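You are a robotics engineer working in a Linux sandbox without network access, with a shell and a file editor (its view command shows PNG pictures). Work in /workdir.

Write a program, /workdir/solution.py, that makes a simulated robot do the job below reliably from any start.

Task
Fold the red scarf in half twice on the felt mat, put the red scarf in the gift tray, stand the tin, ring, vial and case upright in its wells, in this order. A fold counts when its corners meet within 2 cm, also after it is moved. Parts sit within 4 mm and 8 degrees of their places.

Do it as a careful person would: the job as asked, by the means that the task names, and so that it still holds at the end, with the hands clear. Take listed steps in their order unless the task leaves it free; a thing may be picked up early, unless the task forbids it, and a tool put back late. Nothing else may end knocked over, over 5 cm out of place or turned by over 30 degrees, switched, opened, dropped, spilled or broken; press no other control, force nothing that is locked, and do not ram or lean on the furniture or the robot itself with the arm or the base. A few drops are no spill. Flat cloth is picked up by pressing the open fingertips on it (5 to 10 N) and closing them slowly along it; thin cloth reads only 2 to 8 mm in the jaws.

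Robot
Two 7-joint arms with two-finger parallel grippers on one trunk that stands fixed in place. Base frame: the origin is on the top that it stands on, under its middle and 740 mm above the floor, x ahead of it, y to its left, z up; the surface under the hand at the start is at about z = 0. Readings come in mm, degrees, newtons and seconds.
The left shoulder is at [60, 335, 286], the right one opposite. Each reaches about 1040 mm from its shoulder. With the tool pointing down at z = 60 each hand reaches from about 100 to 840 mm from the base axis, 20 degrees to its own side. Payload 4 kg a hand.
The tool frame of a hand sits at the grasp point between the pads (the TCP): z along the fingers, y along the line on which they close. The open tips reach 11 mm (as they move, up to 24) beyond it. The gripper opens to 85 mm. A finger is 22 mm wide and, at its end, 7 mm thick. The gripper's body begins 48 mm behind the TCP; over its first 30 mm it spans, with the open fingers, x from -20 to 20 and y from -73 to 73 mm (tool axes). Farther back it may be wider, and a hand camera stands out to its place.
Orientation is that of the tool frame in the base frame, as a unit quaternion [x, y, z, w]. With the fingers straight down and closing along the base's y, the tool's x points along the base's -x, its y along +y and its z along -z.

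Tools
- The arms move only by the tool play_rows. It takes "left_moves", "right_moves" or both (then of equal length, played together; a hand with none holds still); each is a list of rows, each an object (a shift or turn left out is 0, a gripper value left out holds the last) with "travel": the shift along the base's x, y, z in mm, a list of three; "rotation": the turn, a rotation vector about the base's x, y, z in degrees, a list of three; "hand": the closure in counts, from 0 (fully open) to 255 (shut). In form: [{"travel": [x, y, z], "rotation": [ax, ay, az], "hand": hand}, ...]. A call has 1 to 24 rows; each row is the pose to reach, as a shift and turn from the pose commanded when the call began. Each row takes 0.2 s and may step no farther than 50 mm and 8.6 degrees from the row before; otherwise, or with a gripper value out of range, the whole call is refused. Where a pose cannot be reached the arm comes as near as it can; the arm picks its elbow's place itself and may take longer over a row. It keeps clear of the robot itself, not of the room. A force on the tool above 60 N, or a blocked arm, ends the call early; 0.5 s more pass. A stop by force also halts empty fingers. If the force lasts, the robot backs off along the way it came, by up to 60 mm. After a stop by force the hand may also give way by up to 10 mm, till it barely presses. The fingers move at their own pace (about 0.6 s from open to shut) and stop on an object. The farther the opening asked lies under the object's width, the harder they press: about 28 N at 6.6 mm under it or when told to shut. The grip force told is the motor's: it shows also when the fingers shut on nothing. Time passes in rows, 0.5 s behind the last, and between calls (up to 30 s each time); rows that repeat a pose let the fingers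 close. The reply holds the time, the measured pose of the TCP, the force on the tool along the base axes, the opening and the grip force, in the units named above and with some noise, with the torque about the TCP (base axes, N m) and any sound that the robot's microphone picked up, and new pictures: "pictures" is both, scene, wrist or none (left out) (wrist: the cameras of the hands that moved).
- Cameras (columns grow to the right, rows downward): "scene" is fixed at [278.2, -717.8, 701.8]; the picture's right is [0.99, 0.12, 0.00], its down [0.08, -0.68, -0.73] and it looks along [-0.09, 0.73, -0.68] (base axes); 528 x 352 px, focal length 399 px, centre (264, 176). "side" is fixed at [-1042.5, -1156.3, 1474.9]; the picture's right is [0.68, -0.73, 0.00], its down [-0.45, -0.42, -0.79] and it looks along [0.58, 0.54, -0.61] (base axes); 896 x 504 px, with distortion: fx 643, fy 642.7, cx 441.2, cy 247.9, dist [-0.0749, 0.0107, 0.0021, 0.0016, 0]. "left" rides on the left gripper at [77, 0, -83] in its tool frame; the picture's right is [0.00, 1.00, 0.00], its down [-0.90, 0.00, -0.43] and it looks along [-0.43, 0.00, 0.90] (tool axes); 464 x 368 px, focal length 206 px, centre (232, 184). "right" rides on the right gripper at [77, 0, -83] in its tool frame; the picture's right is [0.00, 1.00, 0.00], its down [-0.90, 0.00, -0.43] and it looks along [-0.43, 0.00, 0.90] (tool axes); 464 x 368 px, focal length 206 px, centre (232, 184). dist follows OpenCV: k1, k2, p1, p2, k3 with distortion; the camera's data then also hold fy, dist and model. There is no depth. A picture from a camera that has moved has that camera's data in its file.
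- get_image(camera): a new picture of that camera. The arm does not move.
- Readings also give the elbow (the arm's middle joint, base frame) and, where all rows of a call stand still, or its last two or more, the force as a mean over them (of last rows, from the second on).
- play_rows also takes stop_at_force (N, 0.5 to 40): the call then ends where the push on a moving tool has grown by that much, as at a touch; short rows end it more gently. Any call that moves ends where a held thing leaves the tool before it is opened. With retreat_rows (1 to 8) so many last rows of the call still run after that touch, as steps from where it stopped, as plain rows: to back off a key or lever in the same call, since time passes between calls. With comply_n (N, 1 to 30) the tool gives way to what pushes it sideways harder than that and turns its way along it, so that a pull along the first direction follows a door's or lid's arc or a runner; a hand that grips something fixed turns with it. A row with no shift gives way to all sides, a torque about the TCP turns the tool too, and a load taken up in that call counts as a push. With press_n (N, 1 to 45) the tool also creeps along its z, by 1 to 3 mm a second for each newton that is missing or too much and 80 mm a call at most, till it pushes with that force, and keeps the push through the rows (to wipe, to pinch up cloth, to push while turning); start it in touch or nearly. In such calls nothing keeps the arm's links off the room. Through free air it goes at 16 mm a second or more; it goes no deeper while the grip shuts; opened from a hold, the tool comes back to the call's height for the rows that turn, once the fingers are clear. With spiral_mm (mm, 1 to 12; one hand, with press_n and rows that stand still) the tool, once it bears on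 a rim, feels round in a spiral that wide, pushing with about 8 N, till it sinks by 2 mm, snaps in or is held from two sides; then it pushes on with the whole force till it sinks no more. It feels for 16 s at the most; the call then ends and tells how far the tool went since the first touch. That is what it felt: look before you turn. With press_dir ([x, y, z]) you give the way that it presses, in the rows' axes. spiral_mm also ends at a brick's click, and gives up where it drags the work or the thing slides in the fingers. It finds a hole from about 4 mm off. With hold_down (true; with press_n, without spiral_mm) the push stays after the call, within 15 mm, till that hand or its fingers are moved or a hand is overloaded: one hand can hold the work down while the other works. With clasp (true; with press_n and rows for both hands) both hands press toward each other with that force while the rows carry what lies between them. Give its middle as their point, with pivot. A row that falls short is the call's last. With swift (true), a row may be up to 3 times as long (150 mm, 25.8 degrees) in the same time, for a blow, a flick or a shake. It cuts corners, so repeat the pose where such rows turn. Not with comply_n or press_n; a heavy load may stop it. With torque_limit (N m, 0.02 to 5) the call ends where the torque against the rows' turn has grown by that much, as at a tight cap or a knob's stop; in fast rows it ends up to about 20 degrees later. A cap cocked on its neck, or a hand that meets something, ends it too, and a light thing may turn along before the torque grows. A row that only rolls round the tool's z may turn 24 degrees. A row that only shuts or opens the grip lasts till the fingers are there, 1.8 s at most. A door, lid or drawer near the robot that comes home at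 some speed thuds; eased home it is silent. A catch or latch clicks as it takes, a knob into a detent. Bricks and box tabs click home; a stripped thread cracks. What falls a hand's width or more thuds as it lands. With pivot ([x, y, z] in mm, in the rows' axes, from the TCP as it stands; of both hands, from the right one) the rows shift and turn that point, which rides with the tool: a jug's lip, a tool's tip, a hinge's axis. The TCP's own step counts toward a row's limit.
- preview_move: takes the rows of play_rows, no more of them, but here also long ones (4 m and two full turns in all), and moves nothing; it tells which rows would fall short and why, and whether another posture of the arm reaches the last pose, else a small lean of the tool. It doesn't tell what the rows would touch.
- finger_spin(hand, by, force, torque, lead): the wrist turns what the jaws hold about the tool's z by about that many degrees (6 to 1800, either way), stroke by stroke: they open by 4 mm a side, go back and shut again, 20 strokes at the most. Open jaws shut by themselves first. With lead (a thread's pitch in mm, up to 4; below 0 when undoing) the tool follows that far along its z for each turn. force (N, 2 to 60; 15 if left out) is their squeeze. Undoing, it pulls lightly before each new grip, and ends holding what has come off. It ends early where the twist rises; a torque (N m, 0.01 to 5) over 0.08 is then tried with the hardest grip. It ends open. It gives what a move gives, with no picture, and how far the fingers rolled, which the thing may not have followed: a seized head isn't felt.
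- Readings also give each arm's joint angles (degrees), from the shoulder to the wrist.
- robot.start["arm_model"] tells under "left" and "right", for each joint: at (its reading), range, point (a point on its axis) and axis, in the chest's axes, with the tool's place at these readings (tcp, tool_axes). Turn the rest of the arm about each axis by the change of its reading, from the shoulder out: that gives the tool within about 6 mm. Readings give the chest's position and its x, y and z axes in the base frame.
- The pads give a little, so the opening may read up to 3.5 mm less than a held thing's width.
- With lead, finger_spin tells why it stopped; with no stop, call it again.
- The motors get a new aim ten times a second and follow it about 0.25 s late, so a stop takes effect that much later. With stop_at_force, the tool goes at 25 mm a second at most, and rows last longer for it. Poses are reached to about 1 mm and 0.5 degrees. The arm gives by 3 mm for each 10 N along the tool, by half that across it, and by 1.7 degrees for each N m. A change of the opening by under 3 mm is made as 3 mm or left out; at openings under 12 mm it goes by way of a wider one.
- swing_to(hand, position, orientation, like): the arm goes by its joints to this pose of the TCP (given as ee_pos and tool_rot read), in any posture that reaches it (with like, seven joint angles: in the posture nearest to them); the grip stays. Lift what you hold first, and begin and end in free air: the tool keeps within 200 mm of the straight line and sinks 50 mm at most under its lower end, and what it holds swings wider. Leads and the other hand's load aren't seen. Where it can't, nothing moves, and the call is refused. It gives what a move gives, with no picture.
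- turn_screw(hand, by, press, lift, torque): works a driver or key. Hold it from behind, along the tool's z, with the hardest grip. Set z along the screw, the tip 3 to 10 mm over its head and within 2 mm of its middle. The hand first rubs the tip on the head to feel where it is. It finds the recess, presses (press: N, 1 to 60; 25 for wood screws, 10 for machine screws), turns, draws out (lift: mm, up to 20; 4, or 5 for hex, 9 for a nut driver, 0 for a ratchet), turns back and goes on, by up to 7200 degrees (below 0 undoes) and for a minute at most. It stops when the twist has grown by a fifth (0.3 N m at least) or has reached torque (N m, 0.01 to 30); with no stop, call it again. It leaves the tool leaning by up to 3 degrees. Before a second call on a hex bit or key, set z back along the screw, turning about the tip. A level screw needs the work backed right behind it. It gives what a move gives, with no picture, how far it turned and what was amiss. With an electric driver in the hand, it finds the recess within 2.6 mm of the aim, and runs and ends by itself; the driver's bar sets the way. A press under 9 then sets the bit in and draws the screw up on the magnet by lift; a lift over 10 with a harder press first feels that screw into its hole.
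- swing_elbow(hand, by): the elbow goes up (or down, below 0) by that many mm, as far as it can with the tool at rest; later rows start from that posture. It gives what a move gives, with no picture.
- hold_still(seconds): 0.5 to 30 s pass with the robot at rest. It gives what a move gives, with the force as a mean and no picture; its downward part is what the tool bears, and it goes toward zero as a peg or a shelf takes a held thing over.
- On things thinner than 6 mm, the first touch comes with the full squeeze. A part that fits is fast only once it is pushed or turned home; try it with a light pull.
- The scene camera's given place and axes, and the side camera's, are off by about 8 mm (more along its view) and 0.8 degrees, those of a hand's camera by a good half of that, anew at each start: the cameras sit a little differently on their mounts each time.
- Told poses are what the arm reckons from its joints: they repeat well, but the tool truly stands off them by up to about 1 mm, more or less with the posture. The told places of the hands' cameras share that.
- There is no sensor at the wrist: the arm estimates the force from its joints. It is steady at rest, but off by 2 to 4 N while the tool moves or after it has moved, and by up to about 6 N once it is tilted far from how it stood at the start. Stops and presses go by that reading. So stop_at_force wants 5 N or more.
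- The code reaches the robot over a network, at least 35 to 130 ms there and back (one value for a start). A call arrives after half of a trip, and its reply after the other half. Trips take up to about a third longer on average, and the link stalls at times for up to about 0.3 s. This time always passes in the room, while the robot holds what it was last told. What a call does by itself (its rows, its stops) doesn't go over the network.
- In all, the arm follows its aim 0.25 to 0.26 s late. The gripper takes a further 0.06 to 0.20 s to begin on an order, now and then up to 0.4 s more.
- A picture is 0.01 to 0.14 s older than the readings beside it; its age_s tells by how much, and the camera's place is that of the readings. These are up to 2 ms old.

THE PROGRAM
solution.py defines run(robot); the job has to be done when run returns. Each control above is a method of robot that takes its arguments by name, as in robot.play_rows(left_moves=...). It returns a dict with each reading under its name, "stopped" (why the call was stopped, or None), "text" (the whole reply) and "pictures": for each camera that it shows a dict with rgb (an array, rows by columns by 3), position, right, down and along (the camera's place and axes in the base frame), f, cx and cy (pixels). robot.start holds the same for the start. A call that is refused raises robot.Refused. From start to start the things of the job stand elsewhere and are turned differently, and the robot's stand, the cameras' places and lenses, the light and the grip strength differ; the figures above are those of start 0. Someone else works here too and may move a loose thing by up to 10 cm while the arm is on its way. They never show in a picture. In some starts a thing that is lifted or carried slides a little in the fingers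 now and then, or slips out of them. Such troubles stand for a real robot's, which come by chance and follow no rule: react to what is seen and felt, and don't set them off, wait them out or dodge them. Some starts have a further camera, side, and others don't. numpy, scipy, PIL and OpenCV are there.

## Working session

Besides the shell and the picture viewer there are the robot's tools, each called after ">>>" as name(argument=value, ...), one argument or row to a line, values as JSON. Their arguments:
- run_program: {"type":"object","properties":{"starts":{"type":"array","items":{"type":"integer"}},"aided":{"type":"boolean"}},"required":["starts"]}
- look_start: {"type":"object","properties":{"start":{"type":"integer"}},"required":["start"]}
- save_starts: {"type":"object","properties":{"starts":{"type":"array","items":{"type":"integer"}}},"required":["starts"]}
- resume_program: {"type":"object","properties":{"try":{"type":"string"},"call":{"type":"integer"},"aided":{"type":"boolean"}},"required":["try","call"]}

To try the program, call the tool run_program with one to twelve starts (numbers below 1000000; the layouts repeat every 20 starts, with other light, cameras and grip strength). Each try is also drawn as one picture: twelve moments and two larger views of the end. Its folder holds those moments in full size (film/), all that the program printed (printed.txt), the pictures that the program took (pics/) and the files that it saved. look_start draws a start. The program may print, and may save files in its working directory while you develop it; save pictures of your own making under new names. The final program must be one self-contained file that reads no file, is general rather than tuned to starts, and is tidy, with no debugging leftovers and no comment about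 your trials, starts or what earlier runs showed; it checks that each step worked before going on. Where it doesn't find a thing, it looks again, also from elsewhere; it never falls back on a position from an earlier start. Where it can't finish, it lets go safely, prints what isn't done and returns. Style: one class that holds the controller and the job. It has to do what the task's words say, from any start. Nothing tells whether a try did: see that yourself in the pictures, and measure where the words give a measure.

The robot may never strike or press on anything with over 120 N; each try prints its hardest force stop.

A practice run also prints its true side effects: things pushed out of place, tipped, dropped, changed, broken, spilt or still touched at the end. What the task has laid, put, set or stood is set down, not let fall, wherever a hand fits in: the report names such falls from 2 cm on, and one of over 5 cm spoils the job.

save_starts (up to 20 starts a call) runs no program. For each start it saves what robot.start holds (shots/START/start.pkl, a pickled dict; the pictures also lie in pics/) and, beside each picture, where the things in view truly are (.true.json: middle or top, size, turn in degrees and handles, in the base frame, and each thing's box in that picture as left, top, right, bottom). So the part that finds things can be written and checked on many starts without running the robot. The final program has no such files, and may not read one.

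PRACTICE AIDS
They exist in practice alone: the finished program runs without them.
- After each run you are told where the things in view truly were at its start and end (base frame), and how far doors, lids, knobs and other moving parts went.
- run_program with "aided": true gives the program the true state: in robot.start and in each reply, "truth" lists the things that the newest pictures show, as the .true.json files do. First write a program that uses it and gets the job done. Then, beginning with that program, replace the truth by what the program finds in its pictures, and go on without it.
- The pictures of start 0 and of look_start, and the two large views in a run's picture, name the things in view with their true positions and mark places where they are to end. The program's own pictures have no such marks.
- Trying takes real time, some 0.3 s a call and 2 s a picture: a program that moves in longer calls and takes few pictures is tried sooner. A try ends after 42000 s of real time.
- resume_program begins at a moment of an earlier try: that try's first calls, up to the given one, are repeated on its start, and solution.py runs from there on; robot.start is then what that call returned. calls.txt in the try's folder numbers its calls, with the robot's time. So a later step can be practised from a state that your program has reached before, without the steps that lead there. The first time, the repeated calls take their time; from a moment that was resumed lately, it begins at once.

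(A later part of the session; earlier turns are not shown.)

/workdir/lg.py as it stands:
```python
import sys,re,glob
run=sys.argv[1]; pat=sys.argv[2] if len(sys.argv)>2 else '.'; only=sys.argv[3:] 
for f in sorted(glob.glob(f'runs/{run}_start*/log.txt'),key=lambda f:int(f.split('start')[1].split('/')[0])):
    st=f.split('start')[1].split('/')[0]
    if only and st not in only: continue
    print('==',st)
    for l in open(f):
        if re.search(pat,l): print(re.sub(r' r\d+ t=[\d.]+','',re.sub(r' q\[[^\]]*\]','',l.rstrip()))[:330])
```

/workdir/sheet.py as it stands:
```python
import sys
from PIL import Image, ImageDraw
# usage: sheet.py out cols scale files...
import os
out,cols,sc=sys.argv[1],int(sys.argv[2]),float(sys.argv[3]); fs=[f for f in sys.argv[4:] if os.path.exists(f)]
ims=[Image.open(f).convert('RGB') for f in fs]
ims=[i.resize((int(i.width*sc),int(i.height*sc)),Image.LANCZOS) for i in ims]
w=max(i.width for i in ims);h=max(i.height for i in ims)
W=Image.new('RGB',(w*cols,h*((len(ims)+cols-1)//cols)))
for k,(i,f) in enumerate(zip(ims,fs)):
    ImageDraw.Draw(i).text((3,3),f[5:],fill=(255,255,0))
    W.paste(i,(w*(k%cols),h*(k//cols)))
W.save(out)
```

>>> run_program(
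  starts=[0,20,40,60,80,100,120,140,160,180,200,220],
  aided=true,
)

```text
start 0: the program ran to its end; ended at 97 s after 28 calls; force stops 0; side effects: none; picture: runs/024_start0/film.png
truly, at the start (base frame, mm): red scarf middle [400.0, 353.0, 3.0], its own corners [[220.0, 533.0, 3.0], [220.0, 173.0, 3.0], [580.0, 173.0, 3.0], [580.0, 533.0, 3.0]], 100% lying open; felt mat top [460.0, 373.0, 3.0], turned 90.0 degrees; gift tray top [292.0, -37.0, 4.0], turned 90.0 degrees; hair pin tin middle [81.0, -224.0, 13.0], turned -163.0 degrees; wooden scarf ring middle [187.0, -309.0, 13.0], turned 4.0 degrees; glitter vial middle [101.0, -143.0, 21.0], turned -26.0 degrees; brooch case middle [392.0, -306.0, 15.0], turned -133.0 degrees; small wicker basket middle [504.0, -78.0, 20.0], turned -91.0 degrees; gift tray middle [292.0, -77.0, 15.0], turned -90.0 degrees; bare hair stick middle [232.0, -446.0, 22.0], turned -90.0 degrees
truly, at the end (base frame, mm): red scarf middle [299.0, -37.0, 13.0], its own corners [[367.0, -115.0, 5.0], [359.0, -103.0, 4.0], [365.0, -111.0, 4.0], [363.0, -107.0, 5.0]], 21% lying open; felt mat top [460.0, 373.0, 3.0], turned 90.0 degrees; gift tray top [292.0, -37.0, 4.0], turned 90.0 degrees; hair pin tin middle [81.0, -224.0, 13.0], turned -163.0 degrees; wooden scarf ring middle [187.0, -309.0, 13.0], turned 4.0 degrees; glitter vial middle [101.0, -143.0, 21.0], turned -26.0 degrees; brooch case middle [392.0, -306.0, 15.0], turned -133.0 degrees; gift tray middle [292.0, -77.0, 15.0], turned -90.0 degrees; small wicker basket middle [504.0, -78.0, 20.0], turned -91.0 degrees; folded teal t-shirt middle [345.0, 768.0, 31.0], turned -89.0 degrees; folded teal t-shirt middle [355.0, 772.0, 10.0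], turned -91.0 degrees; wicker basket middle [645.0, 843.0, 45.0], turned -90.0 degrees; teal t-shirt middle [648.0, 852.0, 40.0], its own corners (two of the hem, then the upper outer ends) [[569.0, 847.0, 9.0], [641.0, 856.0, 9.0], [697.0, 754.0, 9.0], [593.0, 929.0, 9.0]], the middle of its top edge [732.0, 830.0, 13.0], 20% lying open

start 20: the program ran to its end; ended at 97 s after 28 calls; force stops 0; side effects: none; picture: runs/024_start20/film.png
truly, at the start (base frame, mm): red scarf middle [400.0, 353.0, 3.0], its own corners [[220.0, 533.0, 3.0], [220.0, 173.0, 3.0], [580.0, 173.0, 3.0], [580.0, 533.0, 3.0]], 100% lying open; felt mat top [460.0, 373.0, 3.0], turned 90.0 degrees; gift tray top [292.0, -38.0, 4.0], turned 90.0 degrees; hair pin tin middle [81.0, -224.0, 13.0], turned -163.0 degrees; wooden scarf ring middle [187.0, -309.0, 13.0], turned 4.0 degrees; glitter vial middle [101.0, -143.0, 21.0], turned -26.0 degrees; brooch case middle [392.0, -306.0, 15.0], turned -133.0 degrees; small wicker basket middle [504.0, -79.0, 20.0], turned -91.0 degrees; gift tray middle [292.0, -78.0, 15.0], turned -90.0 degrees; hair stick pattern card middle [619.0, -645.0, 133.0], turned -90.0 degrees; bare hair stick middle [232.0, -447.0, 22.0], turned -90.0 degrees; bare hair stick middle [232.0, -485.0, 22.0], turned -90.0 degrees
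truly, at the end (base frame, mm): red scarf middle [301.0, -37.0, 13.0], its own corners [[373.0, -120.0, 16.0], [365.0, -108.0, 4.0], [368.0, -115.0, 5.0], [363.0, -110.0, 19.0]], 22% lying open; felt mat top [460.0, 373.0, 3.0], turned 90.0 degrees; gift tray top [292.0, -38.0, 4.0], turned 90.0 degrees; hair pin tin middle [81.0, -224.0, 13.0], turned -163.0 degrees; wooden scarf ring middle [187.0, -309.0, 13.0], turned 4.0 degrees; glitter vial middle [101.0, -143.0, 21.0], turned -26.0 degrees; brooch case middle [392.0, -306.0, 15.0], turned -133.0 degrees; gift tray middle [292.0, -78.0, 15.0], turned -90.0 degrees; small wicker basket middle [504.0, -79.0, 20.0], turned -91.0 degrees; folded teal t-shirt middle [345.0, 768.0, 31.0], turned -89.0 degrees; folded teal t-shirt middle [355.0, 772.0, 10.0], turned -91.0 degrees; wicker basket middle [645.0, 842.0, 45.0], turned -90.0 degrees; teal t-shirt middle [648.0, 852.0, 40.0], its own corners (two of the hem, then the upper outer ends) [[569.0, 847.0, 9.0], [641.0, 856.0, 9.0], [697.0, 753.0, 9.0], [593.0, 929.0, 9.0]], the middle of its top edge [732.0, 829.0, 13.0], 20% lying open

start 40: the program ran to its end; ended at 97 s after 29 calls; force stops 0; side effects: none; picture: runs/024_start40/film.png
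truly, at the start (base frame, mm): red scarf middle [400.0, 353.0, 3.0], its own corners [[220.0, 533.0, 3.0], [220.0, 173.0, 3.0], [580.0, 173.0, 3.0], [580.0, 533.0, 3.0]], 100% lying open; felt mat top [460.0, 373.0, 3.0], turned 90.0 degrees; gift tray top [292.0, -37.0, 4.0], turned 90.0 degrees; hair pin tin middle [81.0, -224.0, 13.0], turned -163.0 degrees; wooden scarf ring middle [187.0, -309.0, 13.0], turned 4.0 degrees; glitter vial middle [101.0, -143.0, 21.0], turned -26.0 degrees; brooch case middle [392.0, -306.0, 15.0], turned -133.0 degrees; small wicker basket middle [504.0, -78.0, 20.0], turned -91.0 degrees; gift tray middle [292.0, -77.0, 15.0], turned -90.0 degrees
truly, at the end (base frame, mm): red scarf middle [302.0, -48.0, 14.0], its own corners [[371.0, -121.0, 29.0], [373.0, -109.0, 7.0], [374.0, -116.0, 10.0], [366.0, -112.0, 14.0]], 20% lying open; felt mat top [460.0, 373.0, 3.0], turned 90.0 degrees; gift tray top [292.0, -37.0, 4.0], turned 90.0 degrees; hair pin tin middle [81.0, -224.0, 13.0], turned -163.0 degrees; wooden scarf ring middle [187.0, -309.0, 13.0], turned 4.0 degrees; glitter vial middle [101.0, -143.0, 21.0], turned -26.0 degrees; brooch case middle [392.0, -306.0, 15.0], turned -133.0 degrees; gift tray middle [292.0, -77.0, 15.0], turned -90.0 degrees; small wicker basket middle [504.0, -78.0, 20.0], turned -91.0 degrees; folded teal t-shirt middle [345.0, 768.0, 31.0], turned -89.0 degrees; folded teal t-shirt middle [355.0, 772.0, 10.0], turned -91.0 degrees; wicker basket middle [645.0, 843.0, 45.0], turned -90.0 degrees; teal t-shirt middle [648.0, 852.0, 40.0], its own corners (two of the hem, then the upper outer ends) [[569.0, 847.0, 9.0], [641.0, 856.0, 9.0], [697.0, 754.0, 9.0], [593.0, 929.0, 9.0]],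 the middle of its top edge [732.0, 830.0, 13.0], 20% lying open

start 60: the program ran to its end; ended at 99 s after 29 calls; force stops 0; side effects: none; picture: runs/024_start60/film.png
truly, at the start (base frame, mm): red scarf middle [400.0, 353.0, 3.0], its own corners [[220.0, 533.0, 3.0], [220.0, 173.0, 3.0], [580.0, 173.0, 3.0], [580.0, 533.0, 3.0]], 100% lying open; felt mat top [460.0, 373.0, 3.0], turned 90.0 degrees; gift tray top [292.0, -38.0, 4.0], turned 90.0 degrees; hair pin tin middle [81.0, -224.0, 13.0], turned -163.0 degrees; wooden scarf ring middle [187.0, -309.0, 13.0], turned 4.0 degrees; glitter vial middle [101.0, -143.0, 21.0], turned -26.0 degrees; brooch case middle [392.0, -306.0, 15.0], turned -133.0 degrees; small wicker basket middle [504.0, -79.0, 20.0], turned -91.0 degrees; gift tray middle [292.0, -78.0, 15.0], turned -90.0 degrees; hair stick pattern card middle [619.0, -645.0, 133.0], turned -90.0 degrees; bare hair stick middle [232.0, -447.0, 22.0], turned -90.0 degrees; bare hair stick middle [232.0, -485.0, 22.0], turned -90.0 degrees; stick rest middle [210.0, -485.0, 11.0], turned -90.0 degrees
truly, at the end (base frame, mm): red scarf middle [300.0, -40.0, 19.0], its own corners [[380.0, -119.0, 15.0], [329.0, -106.0, 4.0], [377.0, -119.0, 12.0], [365.0, -111.0, 20.0]], 18% lying open; felt mat top [460.0, 373.0, 3.0], turned 90.0 degrees; gift tray top [292.0, -38.0, 4.0], turned 90.0 degrees; hair pin tin middle [81.0, -224.0, 13.0], turned -163.0 degrees; wooden scarf ring middle [187.0, -309.0, 13.0], turned 4.0 degrees; glitter vial middle [101.0, -143.0, 21.0], turned -26.0 degrees; brooch case middle [392.0, -306.0, 15.0], turned -133.0 degrees; gift tray middle [292.0, -78.0, 15.0], turned -90.0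 degrees; small wicker basket middle [504.0, -79.0, 20.0], turned -91.0 degrees; folded teal t-shirt middle [345.0, 768.0, 31.0], turned -89.0 degrees; folded teal t-shirt middle [355.0, 772.0, 10.0], turned -91.0 degrees; wicker basket middle [645.0, 842.0, 45.0], turned -90.0 degrees; teal t-shirt middle [648.0, 852.0, 40.0], its own corners (two of the hem, then the upper outer ends) [[569.0, 847.0, 9.0], [641.0, 856.0, 9.0], [697.0, 753.0, 9.0], [593.0, 929.0, 9.0]], the middle of its top edge [732.0, 829.0, 13.0], 20% lying open

start 80: the program ran to its end; ended at 98 s after 28 calls; force stops 0; side effects: none; picture: runs/024_start80/film.png
truly, at the start (base frame, mm): red scarf middle [400.0, 353.0, 3.0], its own corners [[220.0, 533.0, 3.0], [220.0, 173.0, 3.0], [580.0, 173.0, 3.0], [580.0, 533.0, 3.0]], 100% lying open; felt mat top [460.0, 373.0, 3.0], turned 90.0 degrees; gift tray top [292.0, -37.0, 4.0], turned 90.0 degrees; hair pin tin middle [81.0, -224.0, 13.0], turned -163.0 degrees; wooden scarf ring middle [187.0, -309.0, 13.0], turned 4.0 degrees; glitter vial middle [101.0, -143.0, 21.0], turned -26.0 degrees; brooch case middle [392.0, -306.0, 15.0], turned -133.0 degrees; small wicker basket middle [504.0, -78.0, 20.0], turned -91.0 degrees; gift tray middle [292.0, -77.0, 15.0], turned -90.0 degrees; bare hair stick middle [232.0, -446.0, 22.0], turned -90.0 degrees
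truly, at the end (base frame, mm): red scarf middle [300.0, -40.0, 14.0], its own corners [[369.0, -118.0, 11.0], [364.0, -103.0, 4.0], [368.0, -112.0, 4.0], [363.0, -113.0, 12.0]], 21% lying open; felt mat top [460.0, 373.0, 3.0], turned 90.0 degrees; gift tray top [292.0, -37.0, 4.0], turned 90.0 degrees; hair pin tin middle [81.0, -224.0, 13.0], turned -163.0 degrees; wooden scarf ring middle [187.0, -309.0, 13.0], turned 4.0 degrees; glitter vial middle [101.0, -143.0, 21.0], turned -26.0 degrees; brooch case middle [392.0, -306.0, 15.0], turned -133.0 degrees; gift tray middle [292.0, -77.0, 15.0], turned -90.0 degrees; small wicker basket middle [504.0, -78.0, 20.0], turned -91.0 degrees; folded teal t-shirt middle [345.0, 768.0, 31.0], turned -89.0 degrees; folded teal t-shirt middle [355.0, 772.0, 10.0], turned -91.0 degrees; wicker basket middle [645.0, 843.0, 45.0], turned -90.0 degrees

start 100: the program ran to its end; ended at 93 s after 28 calls; force stops 0; side effects: none; picture: runs/024_start100/film.png
truly, at the start (base frame, mm): red scarf middle [400.0, 353.0, 3.0], its own corners [[220.0, 533.0, 3.0], [220.0, 173.0, 3.0], [580.0, 173.0, 3.0], [580.0, 533.0, 3.0]], 100% lying open; felt mat top [460.0, 373.0, 3.0], turned 90.0 degrees; gift tray top [292.0, -37.0, 4.0], turned 90.0 degrees; hair pin tin middle [81.0, -224.0, 13.0], turned -163.0 degrees; wooden scarf ring middle [187.0, -309.0, 13.0], turned 4.0 degrees; glitter vial middle [101.0, -143.0, 21.0], turned -26.0 degrees; brooch case middle [392.0, -306.0, 15.0], turned -133.0 degrees; small wicker basket middle [504.0, -78.0, 20.0], turned -91.0 degrees; gift tray middle [292.0, -77.0, 15.0], turned -90.0 degrees
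truly, at the end (base frame, mm): red scarf middle [296.0, -37.0, 12.0], its own corners [[369.0, -114.0, 14.0], [357.0, -100.0, 4.0], [361.0, -108.0, 4.0], [359.0, -113.0, 11.0]], 21% lying open; felt mat top [460.0, 373.0, 3.0], turned 90.0 degrees; gift tray top [292.0, -37.0, 4.0], turned 90.0 degrees; hair pin tin middle [81.0, -224.0, 13.0], turned -163.0 degrees; wooden scarf ring middle [187.0, -309.0, 13.0], turned 4.0 degrees; glitter vial middle [101.0, -143.0, 21.0], turned -26.0 degrees; brooch case middle [392.0, -306.0, 15.0], turned -133.0 degrees; gift tray middle [292.0, -77.0, 15.0], turned -90.0 degrees; small wicker basket middle [504.0, -78.0, 20.0], turned -91.0 degrees; folded teal t-shirt middle [345.0, 768.0, 31.0], turned -89.0 degrees; folded teal t-shirt middle [355.0, 772.0, 10.0], turned -91.0 degrees; wicker basket middle [645.0, 843.0, 45.0], turned -90.0 degrees; teal t-shirt middle [648.0, 852.0, 40.0], its own corners (two of the hem, then the upper outer ends) [[569.0, 847.0, 9.0], [641.0, 856.0, 9.0], [697.0, 754.0, 9.0], [593.0, 929.0, 9.0]], the middle of its top edge [732.0, 830.0, 13.0], 20% lying open

start 120: the program ran to its end; ended at 95 s after 28 calls; force stops 0; side effects: none; picture: runs/024_start120/film.png
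truly, at the start (base frame, mm): red scarf middle [400.0, 353.0, 3.0], its own corners [[220.0, 533.0, 3.0], [220.0, 173.0, 3.0], [580.0, 173.0, 3.0], [580.0, 533.0, 3.0]], 100% lying open; felt mat top [460.0, 373.0, 3.0], turned 90.0 degrees; gift tray top [292.0, -37.0, 4.0], turned 90.0 degrees; hair pin tin middle [81.0, -224.0, 13.0], turned -163.0 degrees; wooden scarf ring middle [187.0, -309.0, 13.0], turned 4.0 degrees; glitter vial middle [101.0, -143.0, 21.0], turned -26.0 degrees; brooch case middle [392.0, -306.0, 15.0], turned -133.0 degrees; small wicker basket middle [504.0, -78.0, 20.0], turned -91.0 degrees; gift tray middle [292.0, -77.0, 15.0], turned -90.0 degrees; bare hair stick middle [232.0, -446.0, 22.0], turned -90.0 degrees
truly, at the end (base frame, mm): red scarf middle [302.0, -47.0, 14.0], its own corners [[390.0, -109.0, 21.0], [362.0, -110.0, 11.0], [371.0, -121.0, 21.0], [373.0, -112.0, 27.0]], 20% lying open; felt mat top [460.0, 373.0, 3.0], turned 90.0 degrees; gift tray top [292.0, -37.0, 4.0], turned 90.0 degrees; hair pin tin middle [81.0, -224.0, 13.0], turned -163.0 degrees; wooden scarf ring middle [187.0, -309.0, 13.0], turned 4.0 degrees; glitter vial middle [101.0, -143.0, 21.0], turned -26.0 degrees; brooch case middle [392.0, -306.0, 15.0], turned -133.0 degrees; gift tray middle [292.0, -77.0, 15.0], turned -90.0 degrees; small wicker basket middle [504.0, -78.0, 20.0], turned -91.0 degrees; folded teal t-shirt middle [345.0, 768.0, 31.0], turned -89.0 degrees; folded teal t-shirt middle [355.0, 772.0, 10.0], turned -91.0 degrees; wicker basket middle [645.0, 843.0, 45.0], turned -90.0 degrees; teal t-shirt middle [648.0, 852.0, 40.0], its own corners (two of the hem, then the upper outer ends) [[569.0, 847.0, 9.0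], [641.0, 856.0, 9.0], [697.0, 754.0, 9.0], [593.0, 929.0, 9.0]], the middle of its top edge [732.0, 830.0, 13.0], 20% lying open

start 140: the program ran to its end; ended at 89 s after 28 calls; force stops 0; side effects: none; picture: runs/024_start140/film.png
truly, at the start (base frame, mm): red scarf middle [400.0, 353.0, 3.0], its own corners [[220.0, 533.0, 3.0], [220.0, 173.0, 3.0], [580.0, 173.0, 3.0], [580.0, 533.0, 3.0]], 100% lying open; felt mat top [460.0, 373.0, 3.0], turned 90.0 degrees; gift tray top [292.0, -37.0, 4.0], turned 90.0 degrees; hair pin tin middle [81.0, -224.0, 13.0], turned -163.0 degrees; wooden scarf ring middle [187.0, -309.0, 13.0], turned 4.0 degrees; glitter vial middle [101.0, -143.0, 21.0], turned -26.0 degrees; brooch case middle [392.0, -306.0, 15.0], turned -133.0 degrees; small wicker basket middle [504.0, -78.0, 20.0], turned -91.0 degrees; gift tray middle [292.0, -77.0, 15.0], turned -90.0 degrees; bare hair stick middle [232.0, -446.0, 22.0], turned -90.0 degrees
truly, at the end (base frame, mm): red scarf middle [291.0, -36.0, 15.0], its own corners [[376.0, -111.0, 6.0], [378.0, -56.0, 4.0], [361.0, -117.0, 4.0], [359.0, -108.0, 9.0]], 23% lying open; felt mat top [460.0, 373.0, 3.0], turned 90.0 degrees; gift tray top [292.0, -37.0, 4.0], turned 90.0 degrees; hair pin tin middle [81.0, -224.0, 13.0], turned -163.0 degrees; wooden scarf ring middle [187.0, -309.0, 13.0], turned 4.0 degrees; glitter vial middle [101.0, -143.0, 21.0], turned -26.0 degrees; brooch case middle [392.0, -306.0, 15.0], turned -133.0 degrees; gift tray middle [292.0, -77.0, 15.0], turned -90.0 degrees; small wicker basket middle [504.0, -78.0, 20.0], turned -91.0 degrees; folded teal t-shirt middle [345.0, 768.0, 31.0], turned -89.0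 degrees; folded teal t-shirt middle [355.0, 772.0, 10.0], turned -91.0 degrees; wicker basket middle [645.0, 843.0, 45.0], turned -90.0 degrees; teal t-shirt middle [648.0, 852.0, 40.0], its own corners (two of the hem, then the upper outer ends) [[569.0, 847.0, 9.0], [641.0, 856.0, 9.0], [697.0, 754.0, 9.0], [593.0, 929.0, 9.0]], the middle of its top edge [732.0, 830.0, 13.0], 20% lying open

start 160: the program ran to its end; ended at 88 s after 29 calls; force stops 0; side effects: none; picture: runs/024_start160/film.png
truly, at the start (base frame, mm): red scarf middle [400.0, 353.0, 3.0], its own corners [[220.0, 533.0, 3.0], [220.0, 173.0, 3.0], [580.0, 173.0, 3.0], [580.0, 533.0, 3.0]], 100% lying open; felt mat top [460.0, 373.0, 3.0], turned 90.0 degrees; gift tray top [292.0, -37.0, 4.0], turned 90.0 degrees; hair pin tin middle [81.0, -224.0, 13.0], turned -163.0 degrees; wooden scarf ring middle [187.0, -309.0, 13.0], turned 4.0 degrees; glitter vial middle [101.0, -143.0, 21.0], turned -26.0 degrees; brooch case middle [392.0, -306.0, 15.0], turned -133.0 degrees; small wicker basket middle [504.0, -78.0, 20.0], turned -91.0 degrees; gift tray middle [292.0, -77.0, 15.0], turned -90.0 degrees
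truly, at the end (base frame, mm): red scarf middle [298.0, -46.0, 13.0], its own corners [[363.0, -125.0, 21.0], [364.0, -110.0, 9.0], [372.0, -118.0, 15.0], [366.0, -114.0, 14.0]], 20% lying open; felt mat top [460.0, 373.0, 3.0], turned 90.0 degrees; gift tray top [292.0, -37.0, 4.0], turned 90.0 degrees; hair pin tin middle [81.0, -224.0, 13.0], turned -163.0 degrees; wooden scarf ring middle [187.0, -309.0, 13.0], turned 4.0 degrees; glitter vial middle [101.0, -143.0, 21.0], turned -26.0 degrees; brooch case middle [392.0, -306.0, 15.0], turned -133.0 degrees; gift tray middle [292.0, -77.0, 15.0], turned -90.0 degrees; small wicker basket middle [504.0, -78.0, 20.0], turned -91.0 degrees; folded teal t-shirt middle [345.0, 768.0, 31.0], turned -89.0 degrees; folded teal t-shirt middle [355.0, 772.0, 10.0], turned -91.0 degrees; wicker basket middle [645.0, 843.0, 45.0], turned -90.0 degrees; teal t-shirt middle [648.0, 852.0, 40.0], its own corners (two of the hem, then the upper outer ends) [[569.0, 847.0, 9.0], [641.0, 856.0, 9.0], [697.0, 754.0, 9.0], [593.0, 929.0, 9.0]], the middle of its top edge [732.0, 830.0, 13.0], 20% lying open

start 180: the program ran to its end; ended at 98 s after 28 calls; force stops 0; side effects: none; picture: runs/024_start180/film.png
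truly, at the start (base frame, mm): red scarf middle [400.0, 353.0, 3.0], its own corners [[220.0, 533.0, 3.0], [220.0, 173.0, 3.0], [580.0, 173.0, 3.0], [580.0, 533.0, 3.0]], 100% lying open; felt mat top [460.0, 373.0, 3.0], turned 90.0 degrees; gift tray top [292.0, -38.0, 4.0], turned 90.0 degrees; hair pin tin middle [81.0, -224.0, 13.0], turned -163.0 degrees; wooden scarf ring middle [187.0, -309.0, 13.0], turned 4.0 degrees; glitter vial middle [101.0, -143.0, 21.0], turned -26.0 degrees; brooch case middle [392.0, -306.0, 15.0], turned -133.0 degrees; small wicker basket middle [504.0, -79.0, 20.0], turned -91.0 degrees; gift tray middle [292.0, -78.0, 15.0], turned -90.0 degrees
truly, at the end (base frame, mm): red scarf middle [295.0, -45.0, 13.0], its own corners [[369.0, -125.0, 11.0], [359.0, -111.0, 4.0], [360.0, -112.0, 7.0], [355.0, -106.0, 15.0]], 20% lying open; felt mat top [460.0, 373.0, 3.0], turned 90.0 degrees; gift tray top [292.0, -38.0, 4.0], turned 90.0 degrees; hair pin tin middle [81.0, -224.0, 13.0], turned -163.0 degrees; wooden scarf ring middle [187.0, -309.0, 13.0], turned 4.0 degrees; glitter vial middle [101.0, -143.0, 21.0], turned -26.0 degrees; brooch case middle [392.0, -306.0, 15.0], turned -133.0 degrees; gift tray middle [292.0, -78.0, 15.0], turned -90.0 degrees; small wicker basket middle [504.0, -79.0, 20.0], turned -91.0 degrees; folded teal t-shirt middle [345.0, 768.0, 31.0], turned -89.0 degrees; folded teal t-shirt middle [355.0, 772.0, 10.0], turned -91.0 degrees; wicker basket middle [645.0, 842.0, 45.0], turned -90.0 degrees; teal t-shirt middle [648.0, 852.0, 40.0], its own corners (two of the hem, then the upper outer ends) [[569.0, 847.0, 9.0], [641.0, 856.0, 9.0], [697.0, 753.0, 9.0], [593.0, 929.0, 9.0]], the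 middle of its top edge [732.0, 829.0, 13.0], 20% lying open

start 200: the program ran to its end; ended at 100 s after 28 calls; force stops 0; side effects: none; picture: runs/024_start200/film.png
truly, at the start (base frame, mm): red scarf middle [400.0, 353.0, 3.0], its own corners [[220.0, 533.0, 3.0], [220.0, 173.0, 3.0], [580.0, 173.0, 3.0], [580.0, 533.0, 3.0]], 100% lying open; felt mat top [460.0, 373.0, 3.0], turned 90.0 degrees; gift tray top [292.0, -37.0, 4.0], turned 90.0 degrees; hair pin tin middle [81.0, -224.0, 13.0], turned -163.0 degrees; wooden scarf ring middle [187.0, -309.0, 13.0], turned 4.0 degrees; glitter vial middle [101.0, -143.0, 21.0], turned -26.0 degrees; brooch case middle [392.0, -306.0, 15.0], turned -133.0 degrees; small wicker basket middle [504.0, -78.0, 20.0], turned -91.0 degrees; gift tray middle [292.0, -77.0, 15.0], turned -90.0 degrees
truly, at the end (base frame, mm): red scarf middle [301.0, -42.0, 13.0], its own corners [[371.0, -116.0, 6.0], [359.0, -106.0, 4.0], [364.0, -117.0, 4.0], [361.0, -119.0, 10.0]], 21% lying open; felt mat top [460.0, 373.0, 3.0], turned 90.0 degrees; gift tray top [292.0, -37.0, 4.0], turned 90.0 degrees; hair pin tin middle [81.0, -224.0, 13.0], turned -163.0 degrees; wooden scarf ring middle [187.0, -309.0, 13.0], turned 4.0 degrees; glitter vial middle [101.0, -143.0, 21.0], turned -26.0 degrees; brooch case middle [392.0, -306.0, 15.0], turned -133.0 degrees; gift tray middle [292.0, -77.0, 15.0], turned -90.0 degrees; small wicker basket middle [504.0, -78.0, 20.0], turned -91.0 degrees; folded teal t-shirt middle [345.0, 768.0, 31.0], turned -89.0 degrees; folded teal t-shirt middle [355.0, 772.0, 10.0], turned -91.0 degrees; wicker basket middle [645.0, 843.0, 45.0], turned -90.0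 degrees; teal t-shirt middle [648.0, 852.0, 40.0], its own corners (two of the hem, then the upper outer ends) [[569.0, 847.0, 9.0], [641.0, 856.0, 9.0], [697.0, 754.0, 9.0], [593.0, 929.0, 9.0]], the middle of its top edge [732.0, 830.0, 13.0], 20% lying open

start 220: the program ran to its end; ended at 96 s after 28 calls; force stops 0; side effects: none; picture: runs/024_start220/film.png
truly, at the start (base frame, mm): red scarf middle [400.0, 353.0, 3.0], its own corners [[220.0, 533.0, 3.0], [220.0, 173.0, 3.0], [580.0, 173.0, 3.0], [580.0, 533.0, 3.0]], 100% lying open; felt mat top [460.0, 373.0, 3.0], turned 90.0 degrees; gift tray top [292.0, -37.0, 4.0], turned 90.0 degrees; hair pin tin middle [81.0, -224.0, 13.0], turned -163.0 degrees; wooden scarf ring middle [187.0, -309.0, 13.0], turned 4.0 degrees; glitter vial middle [101.0, -143.0, 21.0], turned -26.0 degrees; brooch case middle [392.0, -306.0, 15.0], turned -133.0 degrees; small wicker basket middle [504.0, -78.0, 20.0], turned -91.0 degrees; gift tray middle [292.0, -77.0, 15.0], turned -90.0 degrees
truly, at the end (base frame, mm): red scarf middle [295.0, -35.0, 13.0], its own corners [[371.0, -107.0, 7.0], [357.0, -94.0, 4.0], [355.0, -113.0, 16.0], [350.0, -109.0, 12.0]], 22% lying open; felt mat top [460.0, 373.0, 3.0], turned 90.0 degrees; gift tray top [292.0, -37.0, 4.0], turned 90.0 degrees; hair pin tin middle [81.0, -224.0, 13.0], turned -163.0 degrees; wooden scarf ring middle [187.0, -309.0, 13.0], turned 4.0 degrees; glitter vial middle [101.0, -143.0, 21.0], turned -26.0 degrees; brooch case middle [392.0, -306.0, 15.0], turned -133.0 degrees; gift tray middle [292.0, -77.0, 15.0], turned -90.0 degrees; small wicker basket middle [504.0, -78.0, 20.0], turned -91.0 degrees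; folded teal t-shirt middle [345.0, 768.0, 31.0], turned -89.0 degrees; folded teal t-shirt middle [355.0, 772.0, 10.0], turned -91.0 degrees; wicker basket middle [645.0, 843.0, 45.0], turned -90.0 degrees; teal t-shirt middle [648.0, 852.0, 40.0], its own corners (two of the hem, then the upper outer ends) [[569.0, 847.0, 9.0], [641.0, 856.0, 9.0], [697.0, 754.0, 9.0], [593.0, 929.0, 9.0]], the middle of its top edge [732.0, 830.0, 13.0], 20% lying open
```

```bash
cd /workdir; python lg.py 024 '^(P|R (flip|shut|lift|laid|tray))' | sed 's/ op / /; s/^R //' ; python sheet.py pics/a.png 4 0.75 runs/024_start{0,20,40,60,80,100,120,140,160,180,200,220}/tray_right.png;  python sheet.py pics/b.png 4 0.75 runs/024_start{0,20,40,60,80,100}/cl{45,12}_right.png
```

```text
== 0
P f1 w 33 F 42 {'left': [(2.0, 18)], 'right': [(1.6, 18)]}
flip [[6,2],[-6,2],[-4,-6],[3,4]] z [4,3,4,4] max 13 top 26 0.25 W 26.0 25.6
PAR 26 10 0 4
shut [[5,-6],[-4,4],[1,-2],[-3,4]] z [6,5,7,5] max 13 top 35 0.21 W 26.0 2.8
lift0 [[6,-6],[-4,4],[2,-2],[-3,4]] z [44,43,45,43] max 13 top 72 0.2 W 26.0 2.8
lift3 [[6,-5],[-4,3],[2,-2],[-4,3]] z [273,272,274,272] max 12 top 300 0.11 W 26.0 2.8
laid [[6,-5],[-4,4],[2,-1],[-3,3]] z [14,13,15,14] max 13 top 43 0.2 W 26.0 2.8
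tray [[4,-6],[-4,6],[2,-2],[0,2]] z [5,4,4,5] max 14 top 37 0.21 W 26.0 34.8
== 20
P f1 w 33 F 42 {'left': [(1.6, 20)], 'right': [(2.0, 20)]}
flip [[5,0],[1,3],[-1,-4],[-4,1]] z [4,3,3,4] max 9 top 27 0.26 W 25.6 26.0
PAR 18 10 0 4
shut [[6,-5],[-3,3],[2,-2],[-4,4]] z [10,4,7,18] max 16 top 41 0.21 W 25.6 2.4
lift0 [[6,-5],[-3,3],[2,-2],[-4,4]] z [47,40,43,54] max 15 top 71 0.21 W 25.6 2.4
lift3 [[6,-5],[-3,3],[2,-2],[-4,4]] z [285,279,282,293] max 16 top 306 0.11 W 25.6 2.4
laid [[6,-5],[-3,3],[2,-2],[-4,4]] z [19,13,16,27] max 16 top 49 0.22 W 25.6 2.4
tray [[6,-7],[-2,5],[1,-2],[-4,3]] z [16,4,5,19] max 19 top 41 0.22 W 25.6 35.2
== 40
P f1 w 33 F 42 {'left': [(1.6, 16)], 'right': [(2.0, 16)]}
flip [[7,3],[-1,1],[-5,-7],[-1,3]] z [3,3,3,4] max 16 top 22 0.25 W 25.6 25.6
PAR 26 20 0 4
shut [[0,-2],[0,2],[3,-4],[-2,5]] z [34,10,13,15] max 24 top 36 0.19 W 25.6 4.8
lift0 [[0,-2],[0,2],[2,-4],[-2,4]] z [64,38,43,45] max 26 top 64 0.18 W 25.6 4.4
lift3 [[1,-2],[-1,2],[3,-4],[-2,4]] z [288,262,267,269] max 26 top 288 0.11 W 25.6 4.4
laid [[0,-2],[0,3],[2,-4],[-2,4]] z [43,17,21,24] max 26 top 43 0.19 W 25.6 4.4
tray [[0,-6],[2,6],[3,-2],[-5,2]] z [29,7,10,14] max 25 top 38 0.2 W 25.6 35.6
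== 60
P f1 w 33 F 42 {'left': [(1.6, 20)], 'right': [(1.6, 20)]}
flip [[2,-2],[-2,4],[2,-2],[-2,0]] z [5,3,4,4] max 7 top 25 0.25 W 25.5 25.5
PAR 33 10 0 4
shut [[8,-3],[-7,1],[6,-2],[-8,3]] z [17,3,16,22] max 21 top 39 0.18 W 25.5 3.6
lift0 [[6,-3],[0,-1],[4,-2],[-8,6]] z [51,3,50,55] max 53 top 64 0.18 W 25.5 3.1
lift3 [[5,8],[2,-34],[3,9],[-10,17]] z [269,73,268,273] max 207 top 281 0.12 W 25.5 3.1
laid [[17,-5],[-35,8],[15,-5],[2,3]] z [25,4,24,29] max 58 top 53 0.17 W 25.5 3.1
tray [[17,-5],[-34,8],[14,-5],[2,3]] z [15,4,12,20] max 54 top 51 0.18 W 25.5 35.1
== 80
P f1 w 33 F 42 {'left': [(2.0, 22)], 'right': [(2.0, 22)]}
flip [[3,0],[0,5],[-2,-6],[-2,2]] z [4,3,3,4] max 11 top 26 0.25 W 26.0 26.0
PAR 22 7 0 8
shut [[5,-5],[-5,4],[1,-1],[-2,2]] z [8,3,3,9] max 14 top 36 0.21 W 26.0 4.1
lift0 [[6,-5],[-4,3],[0,-1],[-2,2]] z [45,41,40,46] max 13 top 70 0.2 W 26.0 4.1
lift3 [[6,-4],[-4,4],[0,0],[-2,2]] z [279,275,274,280] max 13 top 303 0.1 W 26.0 4.1
laid [[5,-5],[-4,3],[1,-1],[-2,2]] z [18,13,12,19] max 13 top 48 0.21 W 26.0 4.1
tray [[3,-6],[-2,8],[2,0],[-3,-2]] z [11,4,4,12] max 17 top 42 0.21 W 26.0 34.9
== 100
P f1 w 33 F 42 {'left': [(1.6, 23)], 'right': [(1.9, 23)]}
flip [[2,-1],[0,5],[1,-3],[-2,-1]] z [5,3,4,4] max 8 top 26 0.24 W 25.6 25.9
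PAR 24 10 12 4
shut [[6,-6],[-6,5],[0,2],[0,0]] z [15,5,3,15] max 18 top 38 0.2 W 25.6 3.5
lift0 [[5,-6],[-5,5],[-1,1],[0,-1]] z [52,42,40,52] max 18 top 73 0.19 W 25.6 3.5
lift3 [[6,-6],[-6,5],[0,2],[0,0]] z [273,262,261,273] max 19 top 294 0.1 W 25.6 3.5
laid [[5,-6],[-5,5],[-1,2],[0,0]] z [24,14,12,24] max 18 top 48 0.2 W 25.6 3.5
tray [[8,-5],[-4,9],[0,1],[-2,-4]] z [14,4,4,11] max 21 top 41 0.21 W 25.6 35.5
== 120
P f1 w 33 F 42 {'left': [(2.1, 21)], 'right': [(2.1, 21)]}
flip [[8,4],[-5,2],[-6,-8],[4,4]] z [3,3,4,3] max 18 top 25 0.25 W 26.1 26.1
PAR 26 10 0 4
shut [[14,-1],[-10,6],[-1,-3],[-4,-1]] z [23,16,29,31] max 26 top 46 0.19 W 26.1 2.7
lift0 [[14,-2],[-9,5],[-1,-3],[-3,-1]] z [58,51,65,67] max 25 top 76 0.18 W 26.1 2.7
lift3 [[14,-1],[-9,5],[-1,-3],[-3,-1]] z [289,282,296,298] max 25 top 305 0.12 W 26.1 2.7
laid [[14,-1],[-9,6],[-1,-3],[-3,-1]] z [31,24,38,40] max 25 top 54 0.19 W 26.1 2.7
tray [[16,4],[-12,3],[-3,-8],[-1,1]] z [21,11,21,27] max 30 top 48 0.2 W 26.1 35.1
== 140
P f1 w 33 F 42 {'left': [(2.1, 19)], 'right': [(2.1, 19)]}
flip [[12,2],[6,8],[-10,-8],[-8,-2]] z [4,3,3,4] max 23 top 31 0.26 W 26.1 25.5
PAR 18 10 0 4
shut [[6,-6],[-1,0],[0,0],[-5,6]] z [6,3,4,4] max 16 top 38 0.22 W 26.1 2.1
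lift0 [[5,-2],[1,-8],[0,3],[-6,8]] z [43,3,40,41] max 42 top 71 0.22 W 26.1 2.1
lift3 [[-14,5],[58,-31],[-20,11],[-24,16]] z [281,57,279,279] max 241 top 304 0.14 W 26.1 2.1
laid [[3,-20],[7,44],[-3,-14],[-8,-10]] z [14,4,12,12] max 64 top 51 0.23 W 26.1 2.1
tray [[8,-13],[10,42],[-8,-19],[-10,-10]] z [6,4,4,9] max 63 top 47 0.23 W 26.1 35.7
== 160
P f1 w 33 F 42 {'left': [(2.0, 22)], 'right': [(2.0, 22)]}
flip [[8,3],[-5,1],[-3,-7],[1,2]] z [4,3,4,4] max 15 top 33 0.25 W 26.1 26.1
PAR 26 20 0 4
shut [[1,-3],[-3,5],[3,-3],[-1,2]] z [33,3,20,17] max 31 top 40 0.2 W 26.1 2.3
lift0 [[1,-2],[-4,4],[3,-4],[-1,2]] z [60,31,48,44] max 30 top 60 0.19 W 26.1 2.3
lift3 [[2,-3],[-4,5],[4,-4],[-2,1]] z [288,258,276,272] max 31 top 288 0.11 W 26.1 2.3
laid [[1,-3],[-4,5],[3,-4],[-1,1]] z [42,11,30,26] max 32 top 42 0.19 W 26.1 2.3
tray [[-3,-8],[-2,7],[6,-1],[0,3]] z [21,9,15,14] max 19 top 35 0.2 W 26.1 35.3
== 180
P f1 w 33 F 42 {'left': [(2.5, 19)], 'right': [(2.2, 19)]}
flip [[4,-1],[0,5],[3,-1],[-7,-3]] z [4,3,4,4] max 11 top 25 0.25 W 25.9 25.9
PAR 33 10 0 4
shut [[1,-14],[1,2],[2,2],[-4,8]] z [15,3,9,17] max 23 top 43 0.2 W 25.9 3.6
lift0 [[1,-14],[2,2],[2,2],[-4,8]] z [47,36,42,50] max 23 top 70 0.19 W 25.9 2.9
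lift3 [[1,-14],[2,2],[2,2],[-4,8]] z [274,263,269,276] max 23 top 296 0.11 W 25.9 2.9
laid [[0,-14],[2,2],[2,2],[-4,8]] z [22,11,17,25] max 23 top 49 0.19 W 25.9 2.9
tray [[8,-12],[-2,2],[-1,2],[-6,8]] z [11,4,7,15] max 24 top 42 0.2 W 25.9 34.9
== 200
P f1 w 33 F 42 {'left': [(2.0, 19)], 'right': [(2.0, 19)]}
flip [[4,-1],[-1,5],[0,-3],[-3,-1]] z [5,3,4,4] max 8 top 27 0.25 W 26.0 26.0
PAR 22 7 0 8
shut [[6,-6],[-6,6],[0,0],[0,0]] z [10,4,4,13] max 17 top 44 0.21 W 26.0 2.8
lift0 [[6,-5],[-6,5],[0,1],[0,-1]] z [49,42,42,52] max 16 top 78 0.2 W 26.0 3.1
lift3 [[6,-6],[-6,5],[0,1],[0,-1]] z [281,273,274,283] max 17 top 304 0.09 W 26.0 3.1
laid [[6,-5],[-6,5],[0,1],[0,-1]] z [19,12,13,22] max 16 top 53 0.2 W 26.0 3.1
tray [[7,-2],[-5,8],[0,-2],[-3,-4]] z [6,4,4,10] max 16 top 44 0.21 W 26.0 35.3
== 220
P f1 w 33 F 42 {'left': [(2.0, 21)], 'right': [(2.0, 21)]}
flip [[4,-2],[2,7],[3,0],[-8,-4]] z [4,3,4,4] max 15 top 27 0.25 W 26.0 26.0
PAR 24 10 12 4
shut [[5,-4],[-4,4],[1,-2],[-1,2]] z [13,4,21,20] max 19 top 39 0.21 W 26.0 2.8
lift0 [[5,-5],[-5,4],[1,-1],[-2,1]] z [50,41,58,57] max 19 top 75 0.2 W 26.0 2.4
lift3 [[5,-4],[-4,5],[1,-1],[-1,1]] z [270,260,277,276] max 19 top 291 0.1 W 26.0 2.4
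laid [[5,-5],[-5,5],[1,-1],[-2,1]] z [23,14,31,29] max 19 top 49 0.21 W 26.0 2.4
tray [[13,-1],[-1,12],[-3,-7],[-8,-3]] z [7,4,16,12] max 23 top 40 0.22 W 26.0 35.6
```

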